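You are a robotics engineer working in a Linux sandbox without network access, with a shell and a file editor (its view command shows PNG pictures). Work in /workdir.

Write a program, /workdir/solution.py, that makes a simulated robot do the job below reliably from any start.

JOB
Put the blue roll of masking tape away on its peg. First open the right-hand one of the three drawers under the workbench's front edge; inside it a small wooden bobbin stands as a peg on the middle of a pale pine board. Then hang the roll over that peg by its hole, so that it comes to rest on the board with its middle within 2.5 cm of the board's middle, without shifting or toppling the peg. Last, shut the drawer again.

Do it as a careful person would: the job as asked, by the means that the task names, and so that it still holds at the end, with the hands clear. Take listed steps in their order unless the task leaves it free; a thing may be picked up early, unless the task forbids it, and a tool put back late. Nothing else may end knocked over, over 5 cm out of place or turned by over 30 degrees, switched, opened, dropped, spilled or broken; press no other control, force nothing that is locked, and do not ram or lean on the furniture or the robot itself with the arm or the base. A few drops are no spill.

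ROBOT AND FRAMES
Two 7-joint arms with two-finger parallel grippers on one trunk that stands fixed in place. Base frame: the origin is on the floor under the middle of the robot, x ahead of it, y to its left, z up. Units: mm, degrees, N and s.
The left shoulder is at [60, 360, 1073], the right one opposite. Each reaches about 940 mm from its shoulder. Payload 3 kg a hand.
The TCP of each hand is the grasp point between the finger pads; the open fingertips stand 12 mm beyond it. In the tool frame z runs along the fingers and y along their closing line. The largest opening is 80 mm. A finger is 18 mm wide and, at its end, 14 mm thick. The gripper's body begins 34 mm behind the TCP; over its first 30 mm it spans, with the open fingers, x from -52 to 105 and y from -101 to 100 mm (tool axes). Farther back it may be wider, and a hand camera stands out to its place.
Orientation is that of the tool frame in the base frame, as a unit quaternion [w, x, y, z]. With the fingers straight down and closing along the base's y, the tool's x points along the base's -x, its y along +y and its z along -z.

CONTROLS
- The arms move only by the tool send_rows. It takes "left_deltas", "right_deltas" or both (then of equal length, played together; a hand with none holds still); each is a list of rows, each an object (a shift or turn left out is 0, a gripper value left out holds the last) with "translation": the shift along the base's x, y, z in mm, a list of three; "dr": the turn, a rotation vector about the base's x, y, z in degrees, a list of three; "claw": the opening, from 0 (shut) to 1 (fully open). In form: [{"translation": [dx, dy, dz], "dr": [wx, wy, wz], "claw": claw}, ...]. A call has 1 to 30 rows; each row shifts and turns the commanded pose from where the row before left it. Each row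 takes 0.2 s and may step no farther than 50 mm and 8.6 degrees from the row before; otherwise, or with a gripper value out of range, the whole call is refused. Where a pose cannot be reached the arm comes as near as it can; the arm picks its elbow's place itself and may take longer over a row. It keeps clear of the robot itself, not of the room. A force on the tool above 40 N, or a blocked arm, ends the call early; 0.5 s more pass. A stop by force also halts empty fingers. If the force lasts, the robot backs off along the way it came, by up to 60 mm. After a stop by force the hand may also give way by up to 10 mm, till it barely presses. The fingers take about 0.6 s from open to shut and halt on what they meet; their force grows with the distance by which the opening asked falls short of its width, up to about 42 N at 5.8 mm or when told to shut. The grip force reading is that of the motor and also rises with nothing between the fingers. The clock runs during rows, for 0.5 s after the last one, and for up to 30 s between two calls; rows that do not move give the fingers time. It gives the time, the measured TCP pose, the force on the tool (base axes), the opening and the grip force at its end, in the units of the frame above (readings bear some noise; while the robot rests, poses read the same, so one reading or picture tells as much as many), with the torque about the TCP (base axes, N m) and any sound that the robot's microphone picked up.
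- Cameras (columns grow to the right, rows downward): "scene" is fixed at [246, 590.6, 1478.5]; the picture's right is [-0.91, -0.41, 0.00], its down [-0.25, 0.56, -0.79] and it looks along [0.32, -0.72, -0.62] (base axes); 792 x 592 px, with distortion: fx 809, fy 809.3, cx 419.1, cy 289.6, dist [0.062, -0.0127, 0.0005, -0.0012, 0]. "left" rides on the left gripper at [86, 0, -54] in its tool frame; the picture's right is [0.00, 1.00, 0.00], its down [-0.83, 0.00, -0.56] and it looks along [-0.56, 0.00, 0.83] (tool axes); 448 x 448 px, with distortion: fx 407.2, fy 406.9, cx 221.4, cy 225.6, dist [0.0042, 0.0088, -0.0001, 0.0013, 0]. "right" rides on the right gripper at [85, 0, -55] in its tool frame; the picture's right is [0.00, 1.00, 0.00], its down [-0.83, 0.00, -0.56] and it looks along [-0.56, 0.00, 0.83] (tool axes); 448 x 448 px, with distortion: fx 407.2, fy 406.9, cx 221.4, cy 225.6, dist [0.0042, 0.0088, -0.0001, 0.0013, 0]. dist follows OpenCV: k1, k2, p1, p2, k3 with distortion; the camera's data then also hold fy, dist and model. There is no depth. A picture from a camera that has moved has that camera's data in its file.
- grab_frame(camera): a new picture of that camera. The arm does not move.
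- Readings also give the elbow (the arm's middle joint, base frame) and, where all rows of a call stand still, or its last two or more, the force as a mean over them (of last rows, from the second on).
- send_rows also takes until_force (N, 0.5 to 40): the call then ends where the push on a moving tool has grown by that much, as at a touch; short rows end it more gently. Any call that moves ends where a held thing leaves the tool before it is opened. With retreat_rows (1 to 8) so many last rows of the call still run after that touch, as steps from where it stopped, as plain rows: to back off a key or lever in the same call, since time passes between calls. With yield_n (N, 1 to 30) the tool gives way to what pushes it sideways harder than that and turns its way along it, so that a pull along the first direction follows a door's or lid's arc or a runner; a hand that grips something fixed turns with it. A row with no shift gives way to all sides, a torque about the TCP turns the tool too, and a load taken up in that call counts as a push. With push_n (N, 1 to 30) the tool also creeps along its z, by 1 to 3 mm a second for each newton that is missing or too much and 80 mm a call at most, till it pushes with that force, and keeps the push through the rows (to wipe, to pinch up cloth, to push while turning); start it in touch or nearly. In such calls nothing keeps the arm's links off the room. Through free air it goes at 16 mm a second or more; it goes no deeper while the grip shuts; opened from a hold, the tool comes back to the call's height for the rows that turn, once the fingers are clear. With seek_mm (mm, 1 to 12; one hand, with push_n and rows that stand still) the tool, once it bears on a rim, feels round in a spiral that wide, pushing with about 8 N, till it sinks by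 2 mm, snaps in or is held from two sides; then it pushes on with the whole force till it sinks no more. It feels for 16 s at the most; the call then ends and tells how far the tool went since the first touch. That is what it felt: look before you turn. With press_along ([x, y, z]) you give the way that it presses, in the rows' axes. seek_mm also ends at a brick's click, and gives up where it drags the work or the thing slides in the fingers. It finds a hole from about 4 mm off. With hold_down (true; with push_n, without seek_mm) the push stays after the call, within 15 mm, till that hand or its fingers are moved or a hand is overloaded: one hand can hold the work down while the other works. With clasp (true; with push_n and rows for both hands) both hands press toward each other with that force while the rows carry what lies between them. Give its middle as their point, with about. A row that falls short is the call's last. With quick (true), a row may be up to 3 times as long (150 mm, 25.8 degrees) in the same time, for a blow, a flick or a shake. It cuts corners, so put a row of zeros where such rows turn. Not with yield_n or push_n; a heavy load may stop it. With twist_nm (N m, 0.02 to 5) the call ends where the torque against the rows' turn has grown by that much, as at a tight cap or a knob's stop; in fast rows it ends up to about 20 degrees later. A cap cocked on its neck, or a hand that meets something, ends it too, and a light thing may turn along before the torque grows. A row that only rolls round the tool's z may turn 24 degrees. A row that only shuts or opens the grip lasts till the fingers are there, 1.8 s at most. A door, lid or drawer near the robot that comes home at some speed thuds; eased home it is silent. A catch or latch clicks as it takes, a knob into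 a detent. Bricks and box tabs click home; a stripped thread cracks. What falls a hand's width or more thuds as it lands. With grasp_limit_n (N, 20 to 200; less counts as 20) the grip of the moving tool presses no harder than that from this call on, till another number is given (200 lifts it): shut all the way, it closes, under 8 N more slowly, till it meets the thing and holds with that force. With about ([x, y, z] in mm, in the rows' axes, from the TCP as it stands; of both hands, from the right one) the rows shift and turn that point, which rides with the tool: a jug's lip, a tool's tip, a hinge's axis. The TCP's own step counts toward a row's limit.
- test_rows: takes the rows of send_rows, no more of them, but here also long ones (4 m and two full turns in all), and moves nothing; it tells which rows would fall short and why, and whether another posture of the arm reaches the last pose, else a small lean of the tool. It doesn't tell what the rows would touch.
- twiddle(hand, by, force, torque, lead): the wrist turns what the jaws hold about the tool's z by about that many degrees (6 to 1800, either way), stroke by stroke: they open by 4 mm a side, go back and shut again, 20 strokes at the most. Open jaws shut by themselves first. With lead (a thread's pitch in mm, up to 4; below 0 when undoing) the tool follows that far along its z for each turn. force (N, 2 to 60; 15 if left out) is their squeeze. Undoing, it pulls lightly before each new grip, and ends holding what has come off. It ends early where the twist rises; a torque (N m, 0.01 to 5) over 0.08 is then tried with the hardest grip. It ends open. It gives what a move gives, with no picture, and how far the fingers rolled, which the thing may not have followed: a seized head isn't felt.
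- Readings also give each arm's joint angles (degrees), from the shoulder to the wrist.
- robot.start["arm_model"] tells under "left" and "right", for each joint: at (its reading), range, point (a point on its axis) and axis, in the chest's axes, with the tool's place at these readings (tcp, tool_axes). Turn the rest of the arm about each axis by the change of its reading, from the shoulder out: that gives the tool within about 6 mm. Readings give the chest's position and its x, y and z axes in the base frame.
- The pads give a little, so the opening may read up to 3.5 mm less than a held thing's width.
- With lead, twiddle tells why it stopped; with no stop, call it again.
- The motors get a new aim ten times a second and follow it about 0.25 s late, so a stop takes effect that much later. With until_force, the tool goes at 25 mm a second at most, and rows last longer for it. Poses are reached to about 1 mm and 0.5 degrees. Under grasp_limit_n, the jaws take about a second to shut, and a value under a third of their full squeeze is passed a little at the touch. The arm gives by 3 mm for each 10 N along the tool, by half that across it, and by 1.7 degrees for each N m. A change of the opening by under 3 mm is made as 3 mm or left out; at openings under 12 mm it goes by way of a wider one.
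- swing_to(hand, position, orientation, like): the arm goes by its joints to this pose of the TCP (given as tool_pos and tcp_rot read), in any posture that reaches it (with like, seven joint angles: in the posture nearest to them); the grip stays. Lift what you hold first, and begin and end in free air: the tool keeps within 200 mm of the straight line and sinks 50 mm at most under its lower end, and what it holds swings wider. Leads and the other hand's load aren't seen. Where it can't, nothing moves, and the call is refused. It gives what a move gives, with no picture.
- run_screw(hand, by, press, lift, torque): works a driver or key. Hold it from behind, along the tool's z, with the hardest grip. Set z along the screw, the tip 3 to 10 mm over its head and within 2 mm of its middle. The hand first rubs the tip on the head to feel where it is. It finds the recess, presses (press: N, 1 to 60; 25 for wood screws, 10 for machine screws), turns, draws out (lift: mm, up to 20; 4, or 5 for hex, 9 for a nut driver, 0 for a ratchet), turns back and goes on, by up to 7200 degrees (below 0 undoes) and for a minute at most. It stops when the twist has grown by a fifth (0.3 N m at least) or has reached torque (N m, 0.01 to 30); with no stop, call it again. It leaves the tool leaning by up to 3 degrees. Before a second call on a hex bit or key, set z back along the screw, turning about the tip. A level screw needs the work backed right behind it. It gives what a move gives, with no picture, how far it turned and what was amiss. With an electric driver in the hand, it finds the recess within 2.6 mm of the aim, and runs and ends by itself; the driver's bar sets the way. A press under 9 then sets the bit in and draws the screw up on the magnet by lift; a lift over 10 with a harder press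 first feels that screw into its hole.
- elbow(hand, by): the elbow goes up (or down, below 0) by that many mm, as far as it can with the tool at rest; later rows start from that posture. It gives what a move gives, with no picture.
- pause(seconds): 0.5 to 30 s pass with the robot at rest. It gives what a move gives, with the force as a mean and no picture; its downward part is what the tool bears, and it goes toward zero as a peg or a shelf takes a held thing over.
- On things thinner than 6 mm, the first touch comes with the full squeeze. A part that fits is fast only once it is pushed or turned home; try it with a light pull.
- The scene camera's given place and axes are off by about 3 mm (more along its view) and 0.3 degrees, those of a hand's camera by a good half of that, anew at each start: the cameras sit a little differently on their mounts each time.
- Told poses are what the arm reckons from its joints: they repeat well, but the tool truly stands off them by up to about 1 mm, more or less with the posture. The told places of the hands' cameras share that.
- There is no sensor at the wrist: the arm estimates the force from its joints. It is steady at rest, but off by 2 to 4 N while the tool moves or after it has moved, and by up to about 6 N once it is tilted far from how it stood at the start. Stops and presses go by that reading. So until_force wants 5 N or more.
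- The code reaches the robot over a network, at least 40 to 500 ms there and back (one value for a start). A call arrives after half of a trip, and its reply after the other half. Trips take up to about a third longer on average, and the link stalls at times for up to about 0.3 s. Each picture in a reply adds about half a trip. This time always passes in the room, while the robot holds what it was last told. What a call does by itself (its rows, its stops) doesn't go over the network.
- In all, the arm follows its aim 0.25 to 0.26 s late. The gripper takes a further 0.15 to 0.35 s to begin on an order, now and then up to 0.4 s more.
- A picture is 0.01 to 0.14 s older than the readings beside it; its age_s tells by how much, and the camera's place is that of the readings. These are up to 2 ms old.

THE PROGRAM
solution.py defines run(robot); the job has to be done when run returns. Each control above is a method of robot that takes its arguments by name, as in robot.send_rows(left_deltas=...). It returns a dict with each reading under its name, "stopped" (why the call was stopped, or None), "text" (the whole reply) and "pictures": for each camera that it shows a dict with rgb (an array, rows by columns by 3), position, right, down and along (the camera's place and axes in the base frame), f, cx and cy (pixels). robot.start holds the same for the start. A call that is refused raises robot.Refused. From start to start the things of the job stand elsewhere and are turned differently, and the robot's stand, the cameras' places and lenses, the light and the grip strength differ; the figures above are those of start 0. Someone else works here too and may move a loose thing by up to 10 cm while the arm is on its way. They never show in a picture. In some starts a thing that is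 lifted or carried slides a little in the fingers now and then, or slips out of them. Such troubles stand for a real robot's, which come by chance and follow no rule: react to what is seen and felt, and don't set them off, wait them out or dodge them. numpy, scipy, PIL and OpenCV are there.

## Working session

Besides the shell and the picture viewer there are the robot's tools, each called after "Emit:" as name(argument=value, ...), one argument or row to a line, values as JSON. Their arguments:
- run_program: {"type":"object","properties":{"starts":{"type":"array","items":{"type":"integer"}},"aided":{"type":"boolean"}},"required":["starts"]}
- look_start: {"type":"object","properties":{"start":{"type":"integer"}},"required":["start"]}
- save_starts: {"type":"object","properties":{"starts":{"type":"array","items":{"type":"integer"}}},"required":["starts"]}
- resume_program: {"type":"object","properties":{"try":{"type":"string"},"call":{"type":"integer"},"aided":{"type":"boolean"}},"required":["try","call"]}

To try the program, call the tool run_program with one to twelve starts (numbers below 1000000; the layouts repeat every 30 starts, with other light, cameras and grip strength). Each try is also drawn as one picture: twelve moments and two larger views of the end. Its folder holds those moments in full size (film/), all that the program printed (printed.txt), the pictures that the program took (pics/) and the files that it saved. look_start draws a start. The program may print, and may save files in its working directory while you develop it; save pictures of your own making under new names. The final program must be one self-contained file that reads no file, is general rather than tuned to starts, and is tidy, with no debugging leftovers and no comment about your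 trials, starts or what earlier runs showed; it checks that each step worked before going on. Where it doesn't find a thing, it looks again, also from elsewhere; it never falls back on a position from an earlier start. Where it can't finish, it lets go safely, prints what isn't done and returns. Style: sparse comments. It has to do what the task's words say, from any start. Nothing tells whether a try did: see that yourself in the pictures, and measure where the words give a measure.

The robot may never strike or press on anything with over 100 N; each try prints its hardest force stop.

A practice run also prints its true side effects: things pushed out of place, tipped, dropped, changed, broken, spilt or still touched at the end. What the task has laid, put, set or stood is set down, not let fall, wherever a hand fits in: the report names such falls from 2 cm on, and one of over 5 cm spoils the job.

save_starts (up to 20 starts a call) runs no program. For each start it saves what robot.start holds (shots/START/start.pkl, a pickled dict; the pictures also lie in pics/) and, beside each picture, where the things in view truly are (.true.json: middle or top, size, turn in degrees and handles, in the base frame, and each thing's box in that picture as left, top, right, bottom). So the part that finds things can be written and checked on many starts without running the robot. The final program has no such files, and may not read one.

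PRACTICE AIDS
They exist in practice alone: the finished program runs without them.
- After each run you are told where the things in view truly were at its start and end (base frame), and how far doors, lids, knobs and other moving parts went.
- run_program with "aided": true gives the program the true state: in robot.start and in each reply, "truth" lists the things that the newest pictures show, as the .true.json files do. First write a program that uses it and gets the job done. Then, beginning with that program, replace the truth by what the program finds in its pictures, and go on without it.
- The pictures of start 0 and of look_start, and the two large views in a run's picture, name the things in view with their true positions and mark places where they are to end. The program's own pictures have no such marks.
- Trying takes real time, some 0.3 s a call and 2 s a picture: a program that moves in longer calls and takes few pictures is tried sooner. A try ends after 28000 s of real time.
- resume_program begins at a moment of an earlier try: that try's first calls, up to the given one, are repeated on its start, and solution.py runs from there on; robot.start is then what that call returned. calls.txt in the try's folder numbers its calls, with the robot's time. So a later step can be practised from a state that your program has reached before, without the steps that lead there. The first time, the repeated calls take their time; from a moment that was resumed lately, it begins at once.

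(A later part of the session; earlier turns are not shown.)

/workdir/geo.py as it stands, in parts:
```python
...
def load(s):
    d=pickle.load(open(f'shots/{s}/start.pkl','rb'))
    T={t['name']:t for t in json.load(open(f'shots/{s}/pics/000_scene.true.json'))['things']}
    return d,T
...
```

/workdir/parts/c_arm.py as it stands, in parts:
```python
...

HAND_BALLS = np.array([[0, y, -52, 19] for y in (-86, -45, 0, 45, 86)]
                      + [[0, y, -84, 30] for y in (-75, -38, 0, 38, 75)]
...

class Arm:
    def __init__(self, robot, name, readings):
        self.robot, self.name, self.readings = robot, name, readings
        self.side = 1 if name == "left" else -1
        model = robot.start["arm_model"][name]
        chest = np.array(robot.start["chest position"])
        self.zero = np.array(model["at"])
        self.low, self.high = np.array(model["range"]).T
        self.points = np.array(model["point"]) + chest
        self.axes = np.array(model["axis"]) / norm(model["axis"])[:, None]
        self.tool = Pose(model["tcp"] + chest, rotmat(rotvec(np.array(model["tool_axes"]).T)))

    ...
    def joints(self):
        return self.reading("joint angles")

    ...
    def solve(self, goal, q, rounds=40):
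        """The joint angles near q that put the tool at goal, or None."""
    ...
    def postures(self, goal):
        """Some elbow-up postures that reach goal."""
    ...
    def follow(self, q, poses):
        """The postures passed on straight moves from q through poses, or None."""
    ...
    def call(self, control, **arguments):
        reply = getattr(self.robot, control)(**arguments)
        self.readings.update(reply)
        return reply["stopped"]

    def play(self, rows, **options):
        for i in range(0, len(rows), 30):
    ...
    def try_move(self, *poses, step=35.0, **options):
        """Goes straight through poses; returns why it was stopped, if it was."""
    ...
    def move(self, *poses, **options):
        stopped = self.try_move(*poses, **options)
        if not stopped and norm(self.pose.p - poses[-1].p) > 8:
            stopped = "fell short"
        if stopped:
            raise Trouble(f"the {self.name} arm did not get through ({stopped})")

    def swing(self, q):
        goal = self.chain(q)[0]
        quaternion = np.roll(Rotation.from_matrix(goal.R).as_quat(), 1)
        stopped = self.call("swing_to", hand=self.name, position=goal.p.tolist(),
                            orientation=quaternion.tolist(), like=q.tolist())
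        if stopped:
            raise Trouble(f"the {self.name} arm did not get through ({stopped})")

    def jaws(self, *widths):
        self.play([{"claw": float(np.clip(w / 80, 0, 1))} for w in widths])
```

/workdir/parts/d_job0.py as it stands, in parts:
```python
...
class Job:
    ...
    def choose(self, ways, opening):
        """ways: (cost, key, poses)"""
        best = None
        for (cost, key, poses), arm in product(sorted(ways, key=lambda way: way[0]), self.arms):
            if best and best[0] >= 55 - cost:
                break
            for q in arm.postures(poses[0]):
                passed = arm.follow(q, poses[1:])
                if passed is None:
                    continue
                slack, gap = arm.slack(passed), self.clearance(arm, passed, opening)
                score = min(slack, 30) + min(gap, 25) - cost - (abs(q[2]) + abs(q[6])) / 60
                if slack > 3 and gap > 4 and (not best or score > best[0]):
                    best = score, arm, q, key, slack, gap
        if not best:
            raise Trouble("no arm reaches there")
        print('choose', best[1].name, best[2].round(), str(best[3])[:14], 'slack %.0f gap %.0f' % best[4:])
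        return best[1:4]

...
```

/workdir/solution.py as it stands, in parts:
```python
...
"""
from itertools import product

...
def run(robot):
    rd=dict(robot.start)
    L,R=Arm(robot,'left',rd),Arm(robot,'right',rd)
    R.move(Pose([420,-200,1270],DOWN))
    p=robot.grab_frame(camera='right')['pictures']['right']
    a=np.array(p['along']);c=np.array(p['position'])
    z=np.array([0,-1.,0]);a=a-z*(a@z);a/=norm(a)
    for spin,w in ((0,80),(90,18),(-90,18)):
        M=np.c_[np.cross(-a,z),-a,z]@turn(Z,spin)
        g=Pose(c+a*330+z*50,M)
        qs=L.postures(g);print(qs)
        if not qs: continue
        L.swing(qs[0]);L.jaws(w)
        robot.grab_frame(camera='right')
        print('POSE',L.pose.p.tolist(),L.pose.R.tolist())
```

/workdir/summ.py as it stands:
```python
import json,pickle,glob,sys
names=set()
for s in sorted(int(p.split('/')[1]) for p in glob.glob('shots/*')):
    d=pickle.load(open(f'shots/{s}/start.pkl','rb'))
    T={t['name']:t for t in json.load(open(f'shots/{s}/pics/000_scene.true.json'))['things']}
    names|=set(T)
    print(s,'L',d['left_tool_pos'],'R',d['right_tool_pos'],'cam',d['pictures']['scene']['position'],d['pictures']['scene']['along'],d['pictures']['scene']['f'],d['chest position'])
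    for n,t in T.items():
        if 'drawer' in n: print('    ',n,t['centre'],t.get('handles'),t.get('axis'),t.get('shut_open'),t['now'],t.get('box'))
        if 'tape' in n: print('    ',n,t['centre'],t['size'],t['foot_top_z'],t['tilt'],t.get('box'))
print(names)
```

```bash
cd /workdir && python summ.py | grep ' L ' | cut -c1-130
```

```text
0 L [654.7, 126.0, 1144.6] R [482.8, -453.0, 1068.5] cam [ 246.   590.6 1478.5] [ 0.3206 -0.7176 -0.6182] 809.0 [-0.1, 0.0, 1073.1
1 L [536.9, 168.4, 1144.1] R [551.6, -258.9, 1170.1] cam [ 161.2  654.2 1481.5] [ 0.2403 -0.8007 -0.5488] 809.0 [0.0, 0.1, 1073.0]
2 L [594.6, 335.7, 1095.2] R [651.9, -217.7, 1066.7] cam [ 490.9 -852.  1850.3] [ 0.0292  0.7139 -0.6997] 809.0 [0.1, -0.1, 1073.0
3 L [333.5, 41.4, 1142.0] R [483.8, -392.2, 1108.4] cam [ 215.6  535.  1609.9] [ 0.2554 -0.6602 -0.7063] 766.6 [-0.1, 0.0, 1072.9]
4 L [520.9, 93.4, 1065.9] R [500.7, -348.9, 1088.1] cam [  406.3 -1047.   1911.4] [ 0.0305  0.7165 -0.6969] 809.0 [-0.2, 0.2, 1072
5 L [562.8, 167.7, 1169.9] R [471.2, -289.0, 1104.2] cam [ 585.8  729.6 1424.9] [-0.1929 -0.8529 -0.4851] 809.0 [-0.1, -0.2, 1072.
6 L [426.0, 298.4, 1157.6] R [512.9, -142.3, 1089.4] cam [ 253.5 1043.5 1967.3] [ 0.1007 -0.6375 -0.7639] 809.0 [0.1, -0.2, 1072.9
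7 L [531.2, 211.0, 1140.1] R [540.1, -226.5, 1149.8] cam [ 134.3  692.9 1412.6] [ 0.3523 -0.7787 -0.5192] 680.9 [-0.0, -0.2, 1073.
8 L [566.3, 240.4, 1100.2] R [624.1, -197.1, 1157.1] cam [ 271.7 -961.1 1766.8] [ 0.1776  0.7742 -0.6075] 809.0 [-0.1, 0.1, 1073.0
9 L [620.8, 183.3, 1145.7] R [469.5, -336.2, 1162.9] cam [ 316.9  612.  1632.5] [ 0.2258 -0.6473 -0.728 ] 809.0 [0.1, -0.1, 1073.0
10 L [593.7, 277.6, 1127.6] R [629.7, -269.8, 1139.7] cam [ 506.7  830.2 1523.6] [-0.0653 -0.8078 -0.5858] 797.5 [0.2, 0.1, 1072.9
11 L [538.9, 190.4, 1099.9] R [652.1, -202.1, 1133.9] cam [ 266.9 1068.3 1724.8] [ 0.1318 -0.806  -0.5771] 809.0 [-0.1, 0.1, 1073.
12 L [602.0, 237.8, 1164.3] R [585.0, -236.8, 1096.4] cam [ 321.6 1071.  1701.5] [ 0.099  -0.8255 -0.5557] 809.0 [-0.1, 0.2, 1073.
13 L [492.3, 288.7, 1156.3] R [660.5, -214.8, 1095.5] cam [ 192.9 -708.1 1412.5] [ 0.3054  0.8404 -0.4478] 809.0 [-0.0, 0.0, 1073.
14 L [624.9, 187.7, 1178.1] R [628.3, -297.5, 1163.1] cam [ 215.6  624.6 1501.5] [ 0.2876 -0.7678 -0.5724] 771.4 [0.2, 0.1, 1072.9
15 L [556.0, 315.7, 1140.5] R [555.9, -119.0, 1143.9] cam [ 241.6  864.4 1472.2] [ 0.2233 -0.8356 -0.5019] 809.0 [-0.1, 0.0, 1073.
16 L [498.4, 320.2, 1093.7] R [652.9, -248.6, 1166.1] cam [ 592.5 -809.8 1475.4] [-0.0269  0.8559 -0.5164] 737.1 [-0.1, 0.1, 1073.
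17 L [486.2, 192.0, 1076.3] R [632.3, -278.2, 1127.4] cam [ 672.8  663.9 1566.5] [-0.054  -0.6789 -0.7322] 755.7 [-0.0, -0.0, 1072
18 L [567.0, 333.3, 1149.7] R [519.4, -146.1, 1158.7] cam [ 354.5 -816.  1882.7] [ 0.0803  0.6992 -0.7104] 809.0 [-0.0, -0.0, 1073
19 L [647.5, 220.6, 1127.5] R [591.0, -316.8, 1113.8] cam [ 230.6 -760.5 1454.4] [ 0.2883  0.8144 -0.5036] 711.3 [-0.1, 0.1, 1073.
20 L [554.5, 210.3, 1059.6] R [523.3, -206.3, 1146.7] cam [ 536.6 -675.6 1620. ] [-0.1066  0.7519 -0.6506] 809.0 [-0.0, -0.1, 1073
21 L [566.3, 201.9, 1102.9] R [566.5, -308.0, 1052.0] cam [ 226.7  743.8 1494.6] [ 0.2693 -0.7766 -0.5695] 809.0 [-0.2, -0.1, 1073
22 L [565.3, 186.2, 1110.5] R [539.7, -273.4, 1163.2] cam [ 189.8 -784.6 1421.4] [ 0.3537  0.7953 -0.4923] 809.0 [-0.1, 0.0, 1073.
23 L [568.0, 393.6, 1127.7] R [653.9, -125.4, 1119.9] cam [ 234.6 -616.7 1464.7] [ 0.3127  0.7572 -0.5735] 809.0 [0.1, -0.1, 1073.
24 L [452.8, 301.1, 1156.1] R [650.7, -156.6, 1122.9] cam [   26.  -1186.7  1998.1] [ 0.273   0.7473 -0.6058] 809.0 [0.1, 0.1, 107
25 L [546.3, 336.9, 1101.5] R [502.4, -142.1, 1113.5] cam [ 343.6 -696.1 1481.3] [ 0.0771  0.8237 -0.5617] 809.0 [-0.1, 0.0, 1072.
26 L [598.7, 176.6, 1058.6] R [478.4, -225.7, 1156.5] cam [ 708.4 1071.2 1667. ] [-0.2229 -0.7978 -0.5601] 809.0 [-0.0, 0.0, 1073.
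27 L [517.9, 201.0, 1119.1] R [578.0, -217.1, 1151.6] cam [ 202.4 -702.4 1581.4] [ 0.2264  0.7618 -0.6069] 808.4 [-0.0, -0.1, 1072
28 L [542.4, 275.9, 1107.3] R [647.8, -181.5, 1104.0] cam [ 453.6 1087.8 1706.3] [ 0.0252 -0.8168 -0.5763] 809.0 [0.1, -0.1, 1073.
29 L [567.3, 334.1, 1139.0] R [522.6, -166.3, 1117.3] cam [ 733.3  763.1 1433.6] [-0.2017 -0.8049 -0.5581] 764.9 [0.0, -0.2, 1073.
```

```bash
cd /workdir && cat > parts/a_head.py <<'EOF'
"""Opens the right-hand bench drawer, hangs the blue roll on the peg in it and shuts the drawer.

Lengths are mm and angles degrees. The bench frame has its origin in the middle of the shut
drawer's handle bar, x into the bench, y to the left and z up; the drawer frame slides with the bar.
"""
from itertools import product

import cv2
import numpy as np
from scipy.optimize import minimize
from scipy.spatial.transform import Rotation

X, Y, Z = np.eye(3)
DOWN = np.diag([-1.0, 1.0, -1.0])

# Sizes of the furniture and the things, in the bench and drawer frames.
TOP_Z, TOP_UNDER_Z, END_Y = 136.0, 76.0, -401.0
FACE_X, FACE_Y, FACE_LOW_Z, FACE_TOP_Z = 36.0, 241.5, -54.0, 70.0
INNER_X, INNER_Y, BACK_X, WALL_Z, FLOOR_Z = 58.0, 228.0, 450.0, 58.0, -46.0
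POST_Y, BAR_R = 56.0, 5.0
BOARD_Z, BOARD_HALF, BLOCKS_Z = -21.0, (95.0, 65.0), -11.0
PEG_R, PEG_H = 15.0, 36.0
ROLL_R, CORE_R, HOLE_R, ROLL_H = 56.0, 41.0, 38.0, 25.0
WIDE_OPEN, HALF_OPEN = 355.0, 176.0
HIGH_Z = TOP_Z + 190

# In the base frame: the robot's own stand, and the heights between which the top is looked for.
STAND = ([-220, -510, 0], [160, 510, 740])
TOP_HEIGHTS = 800.0, 920.0


class Trouble(Exception):
    """A step did not work."""


# Geometry

def turn(axis, degrees):
    x, y, z = axis
    cross = np.array([[0, -z, y], [z, 0, -x], [-y, x, 0]])
    a = np.radians(degrees)
    return np.eye(3) + np.sin(a) * cross + (1 - np.cos(a)) * cross @ cross


def rotvec(matrix):
    return Rotation.from_matrix(matrix).as_rotvec(degrees=True)


def rotmat(vector):
    return Rotation.from_rotvec(vector, degrees=True).as_matrix()


def norm(v):
    return np.linalg.norm(v, axis=-1)


def gap_to_box(points, radii, low, high):
    out = np.maximum(np.array(low) - points, points - np.array(high))
    return (norm(np.maximum(out, 0)) + np.minimum(out.max(axis=1), 0) - radii).min()


class Pose:
    def __init__(self, p, R=np.eye(3)):
        self.p, self.R = np.array(p, float), R

    def __call__(self, points):
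        return np.asarray(points) @ self.R.T + self.p

    def __matmul__(self, other):
        return Pose(self(other.p), self.R @ other.R)

    def inverse(self):
        return Pose(-self.p @ self.R, self.R.T)

    def local(self, points):
        return (np.asarray(points) - self.p) @ self.R

    def shifted(self, by):
        return Pose(self.p + by, self.R)

    def at_height(self, z):
        return Pose([self.p[0], self.p[1], z], self.R)

    def way_to(self, other):
        return other.p - self.p, rotvec(other.R @ self.R.T)

    def near(self, other, mm, degrees):
        shift, spin = self.way_to(other)
        return norm(shift) < mm and norm(spin) < degrees

    @property
    def yaw(self):
        return np.degrees(np.arctan2(-self.R[0, 1], self.R[1, 1]))

    @property
    def tilt(self):
        return np.degrees(np.arccos(np.clip(self.R[2, 2], -1, 1)))


def level(x, y, z, yaw):
    return Pose([x, y, z], turn(Z, yaw))


def fingers_down(x, y, z, yaw=0.0, lean=0.0):
    return Pose([x, y, z], turn(Z, yaw) @ turn(Y, -lean) @ DOWN)
EOF
cat > parts/b_see.py <<'EOF'


# Pictures

class View:
    def __init__(self, picture, tool=None, width=0.0):
        self.eye = Pose(picture["position"], np.array([picture[k] for k in ("right", "down", "along")], float).T)
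        self.focus = np.array([picture["f"], picture.get("fy", picture["f"])])
        self.middle = np.array([picture["cx"], picture["cy"]])
        self.dist = np.array(picture.get("dist", np.zeros(5)), float)
        self.tones = np.log(cv2.GaussianBlur(np.asarray(picture["rgb"], np.float32), (0, 0), 0.7) + 10)
        self.slopes = {}
        self.free = np.ones(self.tones.shape[:2], np.uint8)
        if tool is not None:
            for side in (-1, 1):
                finger = product((-12, 12), (side * (width / 2 - 3), side * (width / 2 + 30)), (-35, 15))
                self.paint(self.free, tool(list(finger)), 0)
        red, green, blue = np.moveaxis(self.tones, -1, 0)
        self.blue = self.free * (blue - red > 0.25) * (blue - green > 0.12)

    def project(self, points):
        local = self.eye.local(points)
        depth = np.maximum(local[..., 2], 1.0)
        x, y = local[..., 0] / depth, local[..., 1] / depth
        k1, k2, p1, p2, k3 = self.dist
        r2 = x * x + y * y
        bend = r2 * (k1 + r2 * (k2 + r2 * k3))
        warp = np.stack([x * bend + 2 * p1 * x * y + p2 * (r2 + 2 * x * x),
                         y * bend + 2 * p2 * x * y + p1 * (r2 + 2 * y * y)], -1)
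        return (np.stack([x, y], -1) + warp * (r2 < 1)[..., None]) * self.focus + self.middle

    def at_height(self, pixels, z):
        lens = np.array([[self.focus[0], 0, self.middle[0]], [0, self.focus[1], self.middle[1]], [0, 0, 1]])
        flat = cv2.undistortPoints(np.array(pixels, float).reshape(-1, 1, 2), lens, self.dist)[:, 0]
        rays = np.c_[flat, np.ones(len(flat))] @ self.eye.R.T
        return self.eye.p + rays * ((z - self.eye.p[2]) / rays[:, 2:])

    def paint(self, canvas, points, value):
        pixels = np.clip(self.project(points), -4000, 4000)
        cv2.fillConvexPoly(canvas, cv2.convexHull(np.round(pixels * 8).astype(np.int32)), value, shift=3)

    def shows(self, pixels):
        size = np.array(self.free.shape[::-1])
        at = np.clip(pixels, 0, size - 1).astype(int)
        return (pixels > 3).all(-1) & (pixels < size - 4).all(-1) & (self.free[at[..., 1], at[..., 0]] > 0)

    def trace(self, edges, pose, solids=(), shifts=np.zeros(3)):
        """Pixels, normals and weights of a model's edges; what the solids hide has no weight."""
        points = pose(edges[:, :3] + shifts[..., None, :])
        along = edges[:, 3:6] @ pose.R.T
        across = np.cross(along, points - self.eye.p)
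        points = points + across / norm(across)[..., None] * edges[:, 6:]
        pixels = self.project(points)
        stride = self.project(points + along / 10) - pixels
        length = norm(stride) + 1e-9
        seen = self.shows(pixels)
        for low, high in solids:
            local = pose.local(points)
            sight = pose.local(self.eye.p) - local + 1e-9
            a, b = (np.add(low, 1) - local) / sight, (np.add(high, -1) - local) / sight
            seen &= np.maximum(np.minimum(a, b).max(-1), 0) > np.maximum(a, b).min(-1)
        return pixels, stride[..., ::-1] * [1, -1] / length[..., None], seen * np.minimum(2.5 * length, 1)

    def contrast(self, pixels, normals, blur):
        """How steeply the colour changes across, and not along, edges at these pixels."""
        if blur not in self.slopes:
            red, green, blue = np.moveaxis(cv2.GaussianBlur(self.tones, (0, 0), blur), -1, 0)
            layers = np.dstack([(red + green + blue) / 3, red - blue]) * np.hypot(blur, 1.2)
            self.slopes[blur] = np.dstack(np.gradient(layers, axis=(1, 0))).astype(np.float32)
        slopes = cv2.remap(self.slopes[blur], np.clip(pixels, -9, 9999).astype(np.float32), None, cv2.INTER_LINEAR)
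        du, dv, nu, nv = slopes[..., :2], slopes[..., 2:], normals[..., :1], normals[..., 1:]
        return np.maximum(norm(du * nu + dv * nv) - 1.5 * norm(du * nv - dv * nu), 0)


# Edge models: each row holds a point, the step to the next, and an offset sideways to the line of sight.

def line(a, b, spacing=10.0, offset=0.0):
    n = int(norm(np.subtract(b, a)) / spacing) + 1
    return np.c_[np.linspace(a, b, n), np.tile(np.subtract(b, a) / n, (n, 1)), np.full(n, offset)]


def rod(a, b):
    return np.r_[line(a, b, 4, BAR_R), line(a, b, 4, -BAR_R)]


def circle(radius, z, n=48):
    a = np.linspace(0, 2 * np.pi, n, endpoint=False)
    spokes = np.c_[np.cos(a), np.sin(a), 0 * a]
    return np.c_[radius * spokes + z * Z, np.cross(Z, spokes) * 2 * np.pi * radius / n, 0 * a]


def rectangle(x, y):
    corners = [[x, y, 0], [x, -y, 0], [-x, -y, 0], [-x, y, 0], [x, y, 0]]
    return np.vstack([line(a, b, 6) for a, b in zip(corners, corners[1:])])


TOP = ([0, END_Y, TOP_UNDER_Z], [900, 4000, TOP_Z])
HANDLE = np.vstack([rod([1, -42, 0], [1, 42, 0])] + [rod([13, y, 0], [FACE_X - 3, y, 0]) for y in (-POST_Y, POST_Y)])
RIGHT_END = np.vstack([line([0, END_Y, TOP_Z], end, 6) for end in ([300, END_Y, TOP_Z], [0, END_Y, TOP_UNDER_Z])]
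                      + [line([40, y, FACE_TOP_Z], [40, y, -600]) for y in (-350, -263)])
FRONT = np.vstack([line([0, END_Y, z], [0, 1000, z]) for z in (TOP_Z, TOP_UNDER_Z)]
                  + [line([FACE_X, -FACE_Y, FACE_LOW_Z], [FACE_X, 740, FACE_LOW_Z])]
                  + [line([FACE_X, y, FACE_LOW_Z], [FACE_X, y, FACE_TOP_Z], 6) for y in (-FACE_Y, FACE_Y, 262)])
BENCH = np.r_[HANDLE, RIGHT_END, FRONT]
BOARD = rectangle(*BOARD_HALF)
PEG = np.r_[circle(PEG_R, PEG_H), circle(PEG_R, 0)[10:39]]
DRUM = np.r_[circle(ROLL_R, ROLL_H / 2), circle(ROLL_R, -ROLL_H / 2)][:, :3]
CORE = circle(CORE_R, ROLL_H / 2)[:, :3]


def grid(xs, ys):
    return np.array(list(product(xs, ys, [0.0])))


def scan(views, edges, pose, shifts, blur, solids=()):
    """The score of the best of these shifts, and the pose shifted by it."""
    scores = 0
    for view in views:
        pixels, normals, weights = view.trace(edges, pose, solids, shifts)
        contrast = view.contrast(pixels, normals, blur)
        scores = scores + (weights * (contrast / (contrast + 0.05) - 0.2)).sum(-1)
    return scores.max(), pose @ Pose(shifts[scores.argmax()])


def nearest_edges(view, edges, pose, solids, reach):
    steps = np.arange(-reach, reach + 0.1, 0.25)[:, None]
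    pixels, normals, weights = view.trace(edges, pose, solids)
    contrast = view.contrast(pixels + steps[..., None] * normals, normals, 1.0)
    peaks = contrast * (contrast > np.roll(contrast, 1, 0)) * (contrast >= np.roll(contrast, -1, 0))
    peaks[[0, -1]] = 0
    quality = peaks / (peaks + 0.02)
    best = (quality * np.exp(-0.5 * (steps / reach) ** 2)).argmax(0)
    return pixels + steps[best] * normals, normals, weights, quality[best, range(len(best))]


def snap(views, edges, pose, loose, reaches, solids=()):
    """Fits pose to the nearest edges; its x, y, z and yaw may give by about loose.

    Also gives, for each edge sample, how much of it was in view and how much was matched.
    """
    def misses(change):
        pixels = np.array([view.trace(edges, pose @ level(*change))[0] for view in views])
        return ((pixels - targets) * normals).sum(-1)

    best, stiffness = np.zeros(4), np.diag(np.power(loose, -2.0))
    for reach in reaches:
        found = [nearest_edges(view, edges, pose @ level(*best), solids, reach) for view in views]
        targets, normals, weights, quality = map(np.array, zip(*found))
        for _ in range(3):
            miss = misses(best)
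            slope = np.stack([misses(best + step / 10) - miss for step in np.eye(4)], -1).reshape(-1, 4) * 10
            pull = slope.T * (weights * quality ** 2 / (1 + (3 * miss / reach) ** 2)).ravel() / 10
            best = best - np.linalg.solve(pull @ slope + stiffness, pull @ miss.ravel() + stiffness @ best)
    matched = weights * (quality > 0.4) * (np.abs(misses(best)) < 2.5)
    return pose @ level(*best), weights.sum(0), matched.sum(0)


def convincing(seen, matched, least):
    return matched.sum() > max(least, 0.55 * seen.sum())


def long_lines(view):
    grey = np.clip((cv2.GaussianBlur(view.tones, (0, 0), 1.2) - 2.3) * 78, 0, 255).astype(np.uint8)
    outline = cv2.Canny(grey, 12, 30, L2gradient=True) * view.free
    for _ in range(6):
        lines = cv2.HoughLines(outline, 1.5, np.pi / 720, 70)
        if lines is None:
            return
        rho, theta = lines.reshape(-1, 2)[0]
        pixels = np.argwhere(outline)[:, ::-1]
        pixels = pixels[np.abs(pixels @ [np.cos(theta), np.sin(theta)] - rho) < 2.5]
        outline[pixels[:, 1], pixels[:, 0]] = 0
        yield pixels.mean(0) + np.outer([-50, 50], np.linalg.eigh(np.cov(pixels.T))[1][:, 1])


def fit_bench(views, guess):
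    """A score and the bench frame near guess; no frame unless the handle and the right end both show."""
    pose, seen, matched = snap(views, BENCH, guess, (30, 30, 30, 5), (10, 6, 4, 4), [TOP])
    parts = np.s_[:len(HANDLE)], np.s_[len(HANDLE):-len(FRONT)]
    sure = all(convincing(seen[part], matched[part], 25) for part in parts)
    return (matched - 0.35 * seen).sum(), pose if sure else None


def find_bench(views):
    """Tries each long line as the top's front edge and slides the bench along it."""
    fronts = []
    for view in views:
        for ends in long_lines(view):
            low, high = (view.at_height(ends, z) - TOP_Z * Z for z in TOP_HEIGHTS)
            dx, dy, _ = low[1] - low[0]
            frame = level(0, 0, 0, np.degrees(np.arctan(-dx / (dy + 1e-9))))
            shifts = np.linspace(frame.local(low[0]), frame.local(high[0]), 40)
            shifts[:, 1] = frame.local(view.eye.p)[1] - 250
            fronts.append(scan(views, FRONT, frame, shifts, 2.0))
    fits = [(0, None)]
    for _, pose in sorted(fronts, key=lambda front: -front[0])[:5]:
        pose = pose @ Pose(Y * (pose.local(np.zeros(3))[1] - 1000))
        fits.append(fit_bench(views, scan(views, BENCH, pose, grid([0], range(0, 2000, 4)), 2.5, [TOP])[1]))
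    return max(fits, key=lambda fit: fit[0])[1]


def find_opening(view, bench):
    _, pose = scan([view], HANDLE, bench, grid(range(-375, 12, 2), (-4, 0, 4)), 1.5)
    pose, seen, matched = snap([view], HANDLE, pose, (10, 5, 1, 0.3), (3, 3))
    return -bench.local(pose.p)[0] if convincing(seen, matched, 25) else None


def find_board(view, drawer):
    """The middle of the board's top."""
    places = grid(range(140, 400, 3), range(-165, 166, 3))
    _, pose = scan([view], np.r_[BOARD, PEG[::3]], drawer @ Pose(Z * BOARD_Z), places, 2.5)
    pose, seen, matched = snap([view], BOARD, pose, (10, 10, 3, 5), (8, 4, 4))
    return pose if convincing(seen, matched, 50) else None


def find_peg(view, board):
    """The middle of the upright peg's foot."""
    _, pose = scan([view], PEG, board, grid(range(-30, 31), range(-30, 31)), 1.5)
    pose, seen, matched = snap([view], PEG, pose, (5, 5, 0.1, 0.1), (3, 3))
    return pose if convincing(seen, matched, 15) else None


def overlap(view, roll):
    """How well a roll at this pose accounts for the blue round it, from 0 to 1."""
    shape = np.zeros_like(view.free)
    view.paint(shape, roll(DRUM), 1)
    if roll.local(view.eye.p)[2] > ROLL_H / 2:
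        view.paint(shape, roll(CORE), 0)
    shape &= view.free
    x, y, w, h = cv2.boundingRect(shape)
    near = np.s_[max(y - h // 2, 0):y + h + h // 2, max(x - w // 2, 0):x + w + w // 2]
    return np.count_nonzero(shape & view.blue) / (np.count_nonzero((shape | view.blue)[near]) + 60)


def fit_roll(view, guess, loose):
    """The overlap and the roll's pose near guess; x, y, z and the two tilts may give by about loose."""
    spread = np.diag(loose)[np.nonzero(loose)]

    def posed(v):
        change = v @ spread
        return guess @ Pose(change[:3], turn(Y, change[4]) @ turn(X, change[3]))

    def cost(v):
        return 0.002 * v @ v - overlap(view, posed(v))

    best = np.zeros(len(spread))
    for size in (1.0, -0.5, 0.3, -0.15):
        options = {"initial_simplex": np.r_[[best], best + size * np.eye(len(best))], "xatol": 0.01, "fatol": 2e-4}
        best = minimize(cost, best, method="Nelder-Mead", options=options).x
    return overlap(view, posed(best)), posed(best)


def find_roll(view, bench):
    """The roll's middle, with z along its axis."""
    _, _, stats, middles = cv2.connectedComponentsWithStats(view.blue)
    areas = stats[1:, cv2.CC_STAT_AREA]
    heights = bench.p[2] + ROLL_H / 2 + np.array([TOP_Z, BLOCKS_Z, BOARD_Z, FLOOR_Z])
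    fits = [(0.75, None)]
    for blob in np.argsort(-areas)[:min(3, np.count_nonzero(areas > 500))]:
        for z in heights:
            _, flat = fit_roll(view, Pose(view.at_height(middles[blob + 1], z)[0], bench.R), (30, 30, 0, 0, 0))
            match, roll = fit_roll(view, flat, (20, 20, 20, 15, 15))
            if gap_to_box(bench.local([roll.p]), 0, [-320, END_Y, FLOOR_Z - 15], [600, 800, TOP_Z + 80]) < 0:
                fits.append((match, roll))
    roll = max(fits, key=lambda fit: fit[0])[1]
    if roll and roll.tilt < 5:
        z = heights[np.abs(heights - roll.p[2]).argmin()]
        if abs(z - roll.p[2]) < 5 + norm(roll.p - view.eye.p) / 60:
            return Pose(roll.p, bench.R).at_height(z)
    return roll


def find_held_roll(view, guess):
    fits = [(0.8, None)]
    for tilt in (0, -30, 30, -60, 60):
        fits.append(fit_roll(view, guess @ Pose([0, 0, 0], turn(Y, tilt)), (6, 4, 6, 3, 15)))
        if fits[-1][0] > 0.93:
            break
    return max(fits, key=lambda fit: fit[0])[1]
EOF
python - <<'EOF'
s=open('parts/c_arm.py').read()
a=s.index('HAND_BALLS = ');b=s.index('class Arm:')
s=s[:a]+'''# The gripper's body, the box at its back, the camera and the wrist as spheres in the tool frame.
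HAND_BALLS = np.array([[0, y, -55, 21] for y in (-83, -55, -28, 0, 28, 55, 83)]
                      + [[0, y, z, 29] for y in (-77, -38, 0, 38, 77) for z in (-72, -90)]
                      + [[-50, y, z, 3] for y in (-13, 13) for z in range(-48, -82, -4)]
                      + [[x, y, z, 3] for x, z in ((92, -52), (106, -69)) for y in (-12, 12)]
                      + [[90, 0, -72, 18], [0, -60, -120, 35], [0, 60, -120, 35]]
                      + [[0, 0, z, 48] for z in (-120, -150, -180, -210, -245)], float)


'''+s[b:]
s=s.replace('''        reply = getattr(self.robot, control)(**arguments)
''','''        try:
            reply = getattr(self.robot, control)(**arguments)
        except self.robot.Refused as refusal:
            raise Trouble(f"the {self.name} arm refused a move ({refusal})") from refusal
''')
s+='''
    def ease(self):
        """Gives way to the force on the tool, so that it does not spring off when it lets go."""
        tool = self.pose
        self.try_move(tool @ Pose(self.force @ tool.R * [0.15, 0.15, 0.3]))

    def look(self):
        return View(self.robot.grab_frame(camera=self.name)["pictures"][self.name], self.pose, self.width)
'''
open('parts/c_arm.py','w').write(s)
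EOF
cat > parts/d_job.py <<'EOF'


# The job

class Job:
    def __init__(self, robot):
        self.robot = robot
        readings = dict(robot.start)
        self.arms = [Arm(robot, name, readings) for name in ("left", "right")]
        self.bench = self.board = self.peg = None
        self.opening = 0.0
        self.no_room = []

    def drawer(self, opening=None):
        return self.bench @ Pose(-X * (self.opening if opening is None else opening))

    def high(self, pose):
        return pose.at_height(self.bench.p[2] + HIGH_Z)

    # Planning and getting about

    def clearance(self, arm, postures, opening):
        points, radii = map(np.concatenate, zip(*map(arm.balls, postures)))
        across = points * [1, -arm.side, 1]
        on_bench = self.bench.local(points)
        in_drawer = on_bench + X * opening
        boxes = [(points, *STAND),
                 (across, [-20, 280, 0], [140, 440, 1150]),
                 (across, [-20, -440, 0], [140, -280, 1150]),
                 (across, [290, 400, 1115], [450, 600, 1450]),
                 (on_bench, *TOP),
                 (on_bench, [300, END_Y, TOP_Z], [900, 1400, TOP_Z + 42]),
                 (in_drawer, [FACE_X, -FACE_Y, FACE_LOW_Z], [INNER_X, FACE_Y, FACE_TOP_Z]),
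                 (in_drawer, [FACE_X, INNER_Y, FACE_LOW_Z], [BACK_X, FACE_Y, WALL_Z]),
                 (in_drawer, [FACE_X, -FACE_Y, FACE_LOW_Z], [BACK_X, -INNER_Y, WALL_Z]),
                 (in_drawer, [FACE_X, -INNER_Y, FACE_LOW_Z], [BACK_X, INNER_Y, BOARD_Z]),
                 (in_drawer, [FACE_X, -18, FACE_LOW_Z], [BACK_X, INNER_Y, BLOCKS_Z])]
        if self.peg:
            boxes.append((self.peg.local(points), [-PEG_R, -PEG_R, 0], [PEG_R, PEG_R, PEG_H]))
        return min(gap_to_box(local, radii, low, high) for local, low, high in boxes)

    def choose(self, ways, arms=None, opening=None, from_here=False):
        """Of ways given as (cost, key, tool poses), the one an arm follows best: arm, first posture, key."""
        opening = self.opening if opening is None else opening
        least_slack, least_gap = (1, 3) if from_here else (4, 7)
        best = None
        for (cost, key, poses), arm in product(sorted(ways, key=lambda way: way[0]), arms or self.arms):
            if best and best[0] >= 55 - cost:
                break
            for q in [arm.joints] if from_here else arm.postures(poses[0]):
                passed = arm.follow(q, poses)
                if passed is None:
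                    continue
                slack, gap = arm.slack(passed[1:]), self.clearance(arm, passed[1:], opening)
                score = min(slack, 25) + 1.5 * min(gap, 20) - cost - (abs(q[2]) + abs(q[6])) / 60
                if slack > least_slack and gap > least_gap and (not best or score > best[0]):
                    best = score, arm, q, key
        if not best:
            raise Trouble("no arm reaches there")
        return best[1:]

    def park(self, arm):
        goal = fingers_down(400, arm.side * 500, 1130)
        if not arm.pose.near(goal, 20, 10):
            arm.swing(arm.postures(goal)[0])

    def begin(self, arm, q):
        self.park(self.arms[arm is self.arms[0]])
        if np.abs(q - arm.joints).max() > 2:
            try:
                arm.swing(q)
            except Trouble:
                self.park(arm)
                arm.swing(q)

    def withdraw(self, arm, lift=0.0):
        """Comes out from under the top and goes up."""
        x, _, z = self.bench.local(arm.pose.p)
        if z < HIGH_Z - 10:
            up = arm.pose.shifted(Z * lift)
            out = up.shifted(-self.bench.R @ X * (max(0, x + 75) if z < TOP_Z else 0))
            if lift:
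                arm.move(up, step=8)
            arm.move(out, self.high(out), step=30)

    def look_from(self, poses, arms=None):
        arm, q, pose = self.choose([(3 * i, pose, [self.high(pose), pose]) for i, pose in enumerate(poses)], arms)
        self.begin(arm, q)
        arm.move(pose)
        view = arm.look()
        self.withdraw(arm)
        return view

    # Finding things

    def locate_bench(self):
        views = []
        for x, y, inward in ((400, 210, 15), (350, 280, -20), (350, 230, 45), (520, 330, 0)):
            for arm in self.arms:
                arm.try_move(arm.pose.at_height(1180), fingers_down(x, arm.side * y, 1180, -arm.side * inward))
            views = views[-2:] + [arm.look() for arm in self.arms]
            self.bench = find_bench(views)
            if self.bench:
                front = self.look_from([self.bench @ level(0, 0, 0, yaw) @ fingers_down(-160, 0, 190, lean=lean)
                                        for lean in (26, 14) for yaw in (0, -25, 25)])
                self.bench = fit_bench(views + [front], self.bench)[1]
                if self.bench:
                    return
        raise Trouble("the right-hand drawer was not found")

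    def check_opening(self):
        for x, y in ((-175, 170), (-230, 140), (-130, 200)):
            view = self.look_from([self.bench @ fingers_down(x, -s * y, HIGH_Z, 90 * s) for s in (1, -1)])
            seen = find_opening(view, self.bench)
            if seen is not None:
                if abs(seen - self.opening) > 10:
                    self.opening = max(seen, 0.0)
                return
        raise Trouble("the drawer's handle was not seen")

    def over_peg(self):
        x, y, _ = self.bench.local(self.peg.p)
        return [self.bench @ fingers_down(min(x - 75 - 3 * lean, -95), y, 190, yaw, lean)
                for lean in (0, 12) for yaw in (0, -15, 15)]

    def see_peg(self, view):
        board = find_board(view, self.drawer())
        peg = board and find_peg(view, board)
        if peg:
            self.board, self.peg = board, peg
        return bool(peg)

    def over_drawer(self):
        for x, y, z in ((155, 0, HIGH_Z), (190, -90, 240), (190, 90, 240), (90, 0, HIGH_Z)):
            yield [self.drawer() @ fingers_down(x, y, z, yaw) for yaw in (0, -15, 15)]

    def locate_peg(self):
        if not any(self.see_peg(self.look_from(poses)) for poses in self.over_drawer()):
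            raise Trouble("no upright peg was found in the drawer")

    def locate_roll(self):
        over_top = ([self.bench @ fingers_down(-80, y, HIGH_Z + 60, yaw, 10) for yaw in (0, -20, 20)]
                    for y in (0, -220, 220, 440))
        roll = find_roll(View(self.robot.grab_frame(camera="scene")["pictures"]["scene"]), self.bench)
        for pair in zip(over_top, self.over_drawer()):
            for poses in pair:
                roll = roll or find_roll(self.look_from(poses), self.bench)
        if not roll:
            raise Trouble("the roll was not found")
        return roll

    # The drawer: by its handle while that is far enough from the robot, else by its front wall

    def on_handle(self, opening, skew, flip):
        along = turn(Z, skew) @ X
        pitch = turn(Y, np.clip(6 + 0.4 * opening, 6, 34))
        return self.drawer(opening) @ Pose([0, 0, 0], pitch @ np.c_[np.cross(flip * Z, along), flip * Z, along])

    def to_handle(self, *style):
        grip = self.on_handle(self.opening, *style)
        if self.opening < 70:
            near = [self.on_handle(self.opening + gap, *style) for gap in (70, 25)]
        else:
            near = [grip @ Pose(-Z * 30)]
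        return [self.high(near[0])] + near + [grip]

    def on_wall(self, opening, y, yaw):
        return self.drawer(opening) @ fingers_down((FACE_X + INNER_X) / 2, y, FACE_TOP_Z - 17, yaw)

    def drag(self, arm, grip, goal, step=10.0, **options):
        """Slides the gripped drawer toward goal, giving way sideways; returns why it was stopped."""
        origin, width = self.opening + self.bench.local(arm.pose.p)[0], arm.width
        for opening in np.linspace(self.opening, goal, int(abs(goal - self.opening) / 65) + 2)[1:]:
            shift = 0.12 * (arm.force @ self.bench.R) * [0, 1, 1] + X * (self.opening - opening)
            stopped = arm.try_move(Pose(arm.pose.p + self.bench.R @ shift, grip(opening).R), step=step, **options)
            self.opening = origin - self.bench.local(arm.pose.p)[0]
            if arm.width < width / 2:
                raise Trouble("the drawer slipped from the fingers")
            if stopped:
                return stopped
        return None

    def ease_home(self, arm, grip):
        for _ in range(4):
            before = self.opening
            stopped = self.drag(arm, grip, -12, step=1.5, until_force=8)
            push = -arm.force @ self.bench.R[:, 0]
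            if stopped and self.opening < 6 and (before - self.opening < 1 or push > 28):
                self.opening = 0.0
                return
        raise Trouble("the drawer did not come home")

    def slide_by_handle(self, goal):
        ways = [(abs(style[0]) / 5, style,
                 self.to_handle(*style) + [self.on_handle(o, *style) for o in np.linspace(self.opening, goal, 4)])
                for style in ((0, 1), (0, -1), (-20, 1), (20, -1), (-35, 1), (35, -1))]
        arm, q, style = self.choose(ways, opening=min(goal, self.opening))
        grip = partial(self.on_handle, skew=style[0], flip=style[1])
        self.begin(arm, q)
        arm.jaws(40)
        try:
            arm.move(*self.to_handle(*style)[1:-1], step=25)
            arm.move(grip(self.opening), step=5, until_force=12)
            arm.jaws(18, 0)
            if abs(arm.width - 2 * BAR_R) > 4:
                raise Trouble("the fingers missed the handle")
            if goal:
                self.bench = self.bench.at_height(arm.pose.p[2])
            if self.drag(arm, grip, max(goal, 10)):
                raise Trouble("the drawer sticks")
            if not goal:
                self.ease_home(arm, grip)
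        finally:
            arm.ease()
            arm.jaws(40)
            up, *near, _ = self.to_handle(*style)
            arm.try_move(*near[::-1], step=15)
            arm.move(up)

    def slide_by_wall(self, goal):
        ways = []
        for y, yaw in product((0, -100, 100), (90, -90)):
            grip = partial(self.on_wall, y=y, yaw=yaw)
            first, last = grip(self.opening), grip(goal)
            ways.append((abs(y) / 50, grip, [self.high(first), first, last, self.high(last)]))
        arm, q, grip = self.choose(ways, opening=min(goal, self.opening))
        self.begin(arm, q)
        arm.jaws(60)
        try:
            arm.move(grip(self.opening).shifted(Z * 40))
            arm.move(grip(self.opening), step=5, until_force=10)
            arm.jaws(38, 33, 28, 0)
            if not 10 < arm.width < 27:
                raise Trouble("the fingers missed the drawer's front")
            if self.drag(arm, grip, min(goal, WIDE_OPEN - 10)):
                raise Trouble("the drawer sticks")
            if goal > WIDE_OPEN - 10:
                self.drag(arm, grip, goal, step=1.5, until_force=10)
        finally:
            arm.ease()
            arm.jaws(60)
            arm.move(self.high(arm.pose))

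    def slide_to(self, goal):
        reason = "the drawer did not stay where it was put"
        for _ in range(3):
            try:
                if goal:
                    if self.opening < HALF_OPEN - 20:
                        self.slide_by_handle(HALF_OPEN)
                    self.slide_by_wall(goal)
                else:
                    if self.opening > HALF_OPEN + 10:
                        self.slide_by_wall(HALF_OPEN)
                    self.slide_by_handle(0)
            except Trouble as trouble:
                reason = trouble
                print(f"Looking at the drawer again: {trouble}.")
            self.check_opening()
            if abs(self.opening - goal) < (12 if goal else 1):
                return
        raise Trouble(reason)

    def open_drawer(self):
        self.locate_bench()
        corners = [[x, side * y, 0] for x, y in ((-BAR_R, POST_Y), (FACE_X, FACE_Y)) for side in (-1, 1)]
        goal = WIDE_OPEN
        while goal > HALF_OPEN and gap_to_box(self.drawer(goal)(corners), 0, *STAND) < 12:
            goal -= 2
        self.slide_to(goal)

    def shut_drawer(self):
        self.board = self.peg = None
        self.slide_to(0)

    # The roll: held by its wall on the side that faces the drawer's middle

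    @property
    def grip_side(self):
        return 1 if self.bench.local(self.peg.p)[1] < 0 else -1

    def on_peg(self):
        """Ends for the roll as (cost, pose); each leaves room for the inner finger beside the peg."""
        x, y, z = self.bench.local(self.peg.p)
        aside = Pose([0, self.grip_side * 9, ROLL_H / 2])
        return [(abs(yaw) / 6 + 1.5 * short, self.bench @ level(x - short, y, z, yaw) @ aside)
                for yaw, short in ((0, 0), (12, 0), (-12, 0), (24, 0), (-24, 0), (24, 5), (-24, 5))]

    def on_top(self):
        return [(abs(yaw) / 8 + abs(y) / 50, self.bench @ level(85, y, TOP_Z + ROLL_H / 2, yaw))
                for y in (0, -120, 120) for yaw in (0, -45, 45)]

    def route(self, start, end):
        """The roll's poses on a low way from start to end, passing the top's edge well off the peg."""
        a, b = self.bench.local(start.p), self.bench.local(end.p)
        first, last = (ROLL_H / 2 + (TOP_Z + 20 if p[2] > TOP_Z else BOARD_Z + PEG_H + 14) for p in (a, b))
        places = [[b[0], b[1], last], b]
        if first != last:
            x = min(a[0], b[0], -ROLL_R - 20)
            y = self.bench.local(self.peg.p)[1] + self.grip_side * 120
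            places = [[x, y, first], [x, y, last]] + places
        lifted = start.at_height(self.bench.p[2] + first + min(start.tilt, 15))
        return [lifted] + [Pose(self.bench(place), end.R) for place in places]

    def plan_pick(self, roll, ends, spins, leans):
        ways = []
        for spin, lean in product(spins, leans):
            hold = fingers_down(0, self.grip_side * (ROLL_R + HOLE_R) / 2, ROLL_H / 2 - 3, lean=lean).inverse()
            start = roll @ level(0, 0, 0, spin)
            grip = start @ hold.inverse()
            if any(norm(grip([-27 * Y, 27 * Y]) - spot).min() < 34 for spot in self.no_room + [self.peg(25 * Z)]):
                continue
            near = grip @ Pose(-Z * 100)
            for cost, end in ends:
                cost += abs(lean - 12) / 4 + norm(start.way_to(end)[1]) / 15
                carried = [pose @ hold.inverse() for pose in self.route(start, end)]
                ways.append((cost, (spin, hold), [self.high(near), near, grip] + carried))
        return self.choose(ways)

    def pick(self, arm, roll, spin, hold):
        """Closes in on the roll, looking again until it lies still, and grips it."""
        planned, gaps = roll, [100, 36]
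        grip = level(0, 0, 0, spin) @ hold.inverse()
        arm.jaws(42)
        for _ in range(6):
            arm.move(roll @ grip @ Pose(-Z * gaps[0]), step=25)
            before, roll = roll, find_roll(arm.look(), self.bench)
            if not roll or not roll.near(planned, 35, 12):
                raise Trouble("the roll is no longer where it was")
            if roll.near(before, 3, 6):
                gaps.pop(0)
            if not gaps:
                break
        else:
            raise Trouble("the roll does not lie still")
        goal = roll @ grip
        arm.try_move(goal, step=5, until_force=8)
        if not arm.pose.near(goal, 5, 5):
            self.no_room.append(goal(27 * self.grip_side * Y))
            raise Trouble("the fingers met something on the way to the roll")
        arm.jaws(28, 0)

    def check_hold(self, arm, hold):
        """The roll's pose in the tool frame, as the hand's camera sees it."""
        roll = arm.width > 10 and find_held_roll(arm.look(), arm.pose @ hold)
        if not roll:
            raise Trouble("the roll is not in the fingers")
        return arm.pose.inverse() @ roll

    def plan_carry(self, arm, hold, ends):
        ways = []
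        for cost, end in ends:
            poses = [pose @ hold.inverse() for pose in self.route(arm.pose @ hold, end)]
            ways.append((cost, poses, poses))
        return self.choose(ways, [arm], from_here=True)[2]

    def touch_down(self, arm, end):
        arm.try_move(end.shifted(Z * 9), step=4, until_force=7)
        for force in (5, 8):
            stopped = arm.try_move(end.shifted(-Z * 10), step=1, until_force=force)
            if arm.width < 10:
                raise Trouble("the roll is not in the fingers")
            if not stopped or arm.pose.p[2] < end.p[2] + 6:
                return True
        return False

    def carry(self, arm, hold, ends):
        """Sets the roll down at one of ends, planning anew when it has slid in the fingers."""
        way = []
        for _ in range(16):
            seen = self.check_hold(arm, hold)
            if not way or not seen.near(hold, 4, 4):
                hold = seen
                way = self.plan_carry(arm, hold, ends)
                while len(way) > 1 and arm.pose.near(way[0], 2, 2):
                    way.pop(0)
            if len(way) > 1:
                arm.move(way.pop(0), step=18)
            elif self.touch_down(arm, way.pop()):
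                return
            else:
                break
        raise Trouble("the roll could not be set down")

    def move_roll(self, roll):
        """Takes the roll to the peg or, where no grip allows that, to a handier place on the top."""
        try:
            arm, q, (spin, hold) = self.plan_pick(roll, self.on_peg(), range(-90, 91, 15), (0, 12, 22, 28, 33))
            self.see_peg(self.look_from(self.over_peg(), [arm]))
            ends = self.on_peg()
        except Trouble:
            ends = self.on_top()
            arm, q, (spin, hold) = self.plan_pick(roll, ends, range(-165, 181, 30), (0, 15, 30))
        self.begin(arm, q)
        try:
            self.pick(arm, roll, spin, hold)
            try:
                self.carry(arm, hold, ends)
            except Trouble:
                self.put_back(arm, hold)
                raise
        finally:
            if arm.width < 26:
                arm.jaws(27)
            self.withdraw(arm, lift=np.clip(BOARD_Z + 70 - self.bench.local(arm.pose.p)[2], 5, 75))
        return arm

    def put_back(self, arm, hold):
        """Lays a roll that is still held on the top or, failing that, on what is right below it."""
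        try:
            self.carry(arm, hold, self.on_top())
        except Trouble:
            if arm.width > 10:
                arm.try_move(arm.pose.at_height(self.bench.p[2] + FLOOR_Z), step=4, until_force=6)

    def hangs(self, roll):
        x, y, z = self.board.local(roll.p)
        over_peg = norm(self.peg.local(roll.p)[:2]) < HOLE_R
        return over_peg and np.hypot(x, y) < 24 and abs(z - ROLL_H / 2) < 13 and roll.tilt < 6

    def hang_roll(self):
        self.locate_peg()
        roll, reason = None, "the roll did not come to rest round the peg"
        for _ in range(10):
            roll = roll or self.locate_roll()
            try:
                arm = self.move_roll(roll)
                view = self.look_from(self.over_peg(), [arm])
            except Trouble as trouble:
                reason = trouble
                print(f"Looking for the roll again: {trouble}.")
                view = self.look_from(self.over_peg())
            roll = find_roll(view, self.bench)
            if roll and self.hangs(roll):
                return
            self.see_peg(view)
        raise Trouble(reason)


def run(robot):
    job = Job(robot)
    steps = [("open the drawer", job.open_drawer),
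             ("hang the roll on the peg", job.hang_roll),
             ("shut the drawer", job.shut_drawer)]
    for done, (_, step) in enumerate(steps):
        try:
            step()
        except Trouble as trouble:
            print(f"Stopped: {trouble}. Not done: {', '.join(name for name, _ in steps[done:])}.")
            return
    print("The roll hangs on its peg and the drawer is shut.")
EOF
sed -i 's/^from itertools import product/from functools import partial\nfrom itertools import product/' parts/a_head.py
cat > parts/z_dev.py <<'EOF'


_run = run
def run(robot):
    import pickle, sys, time
    np.set_printoptions(precision=1, suppress=True, linewidth=200)
    out = open('moves.txt', 'w'); log = []; T = {t['name']: t for t in robot.start.get('truth') or []}; R = dict(robot.start)
    def chain():
        f, names = sys._getframe(2), []
        while f and f.f_code.co_name != 'run':
            names.append(f.f_code.co_name); f = f.f_back
        return [n for n in names if n not in ('play', 'try_move', 'move', 'look', 'look_from', '<genexpr>', 'swing')]
    call = Arm.call
    def logged(self, control, **a):
        s = call(self, control, **a); R.update(self.readings)
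        print(self.readings['clock'], self.name, '<'.join(chain()[:2]), self.pose.p, 'F', self.force, 'w', self.width, 'q', self.joints.round(), s or '', *[l for l in self.readings['text'].split('\n') if not l.startswith(('left', 'right', 'chest', 'clock'))], file=out)
        return s
    Arm.call = logged
    class Proxy:
        def __getattr__(self, k): return getattr(robot, k)
        def grab_frame(self, camera):
            r = robot.grab_frame(camera=camera)
            T.update({t['name']: t for t in r.get('truth') or []})
            log.append((chain()[0], camera, r['pictures'][camera], dict(T), {k: v for k, v in R.items() if k not in ('pictures', 'truth')}))
            print('   picture', len(log) - 1, log[-1][0], camera, 'tape', T.get('masking tape', {}).get('centre'), T.get('masking tape', {}).get('tilt'), 'drawer', T.get('right bench drawer', {}).get('now'), 'peg', T.get('beech bobbin', {}).get('centre'), file=out)
            return r
    def show(x):
        if isinstance(x, Pose): return '%s yaw %.1f tilt %.1f' % (x.p, x.yaw, x.tilt)
        if isinstance(x, tuple): return ' '.join(map(show, x))
        if isinstance(x, Arm): return x.name
        if isinstance(x, list): return show(x[-1])
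        return str(x)[:60]
    def wrap(f):
        def g(*a, **k):
            t = time.process_time(); r = 'FAILED'
            try:
                r = f(*a, **k); return r
            finally: print('  ', f.__name__, show(r), '(%.1f s)' % (time.process_time() - t), file=out)
        return g
    for n in ('find_bench', 'find_opening', 'find_board', 'find_peg', 'find_roll', 'find_held_roll'): globals()[n] = wrap(globals()[n])
    for n in ('plan_pick', 'plan_carry', 'check_hold'): setattr(Job, n, wrap(getattr(Job, n)))
    try:
        _run(Proxy())
    finally:
        out.close()
        pickle.dump(log, open('log.pkl', 'wb'))
EOF
cat > mk.sh <<'EOF'
#!/bin/sh
cd /workdir; cat parts/a_head.py parts/b_see.py parts/c_arm.py parts/d_job.py > sol.py
if [ "$1" = dev ]; then cat sol.py parts/z_dev.py > solution.py; else cp sol.py solution.py; fi
EOF
chmod +x mk.sh; ./mk.sh dev
cat > tplan.py <<'EOF'
import geo,time,types,sys
from sol import *
pegx=float(sys.argv[1])
for s in (map(int,sys.argv[2:]) if sys.argv[2:] else range(30)):
    d,T=geo.load(s);h,R,a=geo.frame(T)
    j=Job(types.SimpleNamespace(start=d));j.bench=level(*h,a);j.opening=354
    j.peg=j.drawer()@Pose([pegx,-110,BOARD_Z]);t=time.time()
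    roll=Pose(T['masking tape']['centre'],j.bench.R).at_height(h[2]+TOP_Z+12.5)
    try:
        arm,q,(spin,hold)=j.plan_pick(roll,j.on_peg(),range(-90,91,15),(0,12,22,28,33))
        t=time.time()-t
        g=roll@level(0,0,0,spin)@hold.inverse();P=arm.follow(q,[g@Pose(-Z*100),g])
        arm.readings.update({arm.name+'_joint angles':P[-1],arm.name+'_tool_pos':g.p,arm.name+'_tcp_rot':np.roll(Rotation.from_matrix(g.R).as_quat(),1)})
        w=j.plan_carry(arm,hold,j.on_peg());P2=arm.follow(P[-1],w)
        print(s,round(a),arm.name,'spin',spin,'lean %.0f'%(180-hold.tilt),'end yaw %.0f'%(w[-1].yaw-a),j.peg.local((w[-1]@hold).p),'slack %.0f %.0f gap %.0f %.0f'%(arm.slack(P),arm.slack(P2),j.clearance(arm,P,354),j.clearance(arm,P2,354)),'t %.1f'%t,end=' ')
        for nm,poses,arms in [('peg',j.over_peg(),[arm])]+[('dr',p,None) for p in j.over_drawer()]+[('top%d'%y,[j.bench @ fingers_down(-80, y, HIGH_Z + 60, yaw, 10) for yaw in (0, -20, 20)],None) for y in (0,-220,220,440)]+[('op%d'%x,[j.bench @ fingers_down(x, -s * y, HIGH_Z, 90 * s) for s in (1, -1)],None) for x, y in ((-175, 170), (-230, 140), (-130, 200))]:
            try: j.choose([(3*i,p,[j.high(p),p]) for i,p in enumerate(poses)],arms)
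            except Trouble: print('no',nm,end=' ')
        print()
    except Trouble as e: print(s,'FAIL',e,'t %.1f'%(time.time()-t))
EOF
(python tplan.py 343 > /tmp/a.txt &  python tplan.py 202 > /tmp/b.txt; wait); cat /tmp/a.txt /tmp/b.txt
```

```text
Still running in the background as job /tmp/bash_jobs.1000/e4c577271d8f (pid 2419).
```

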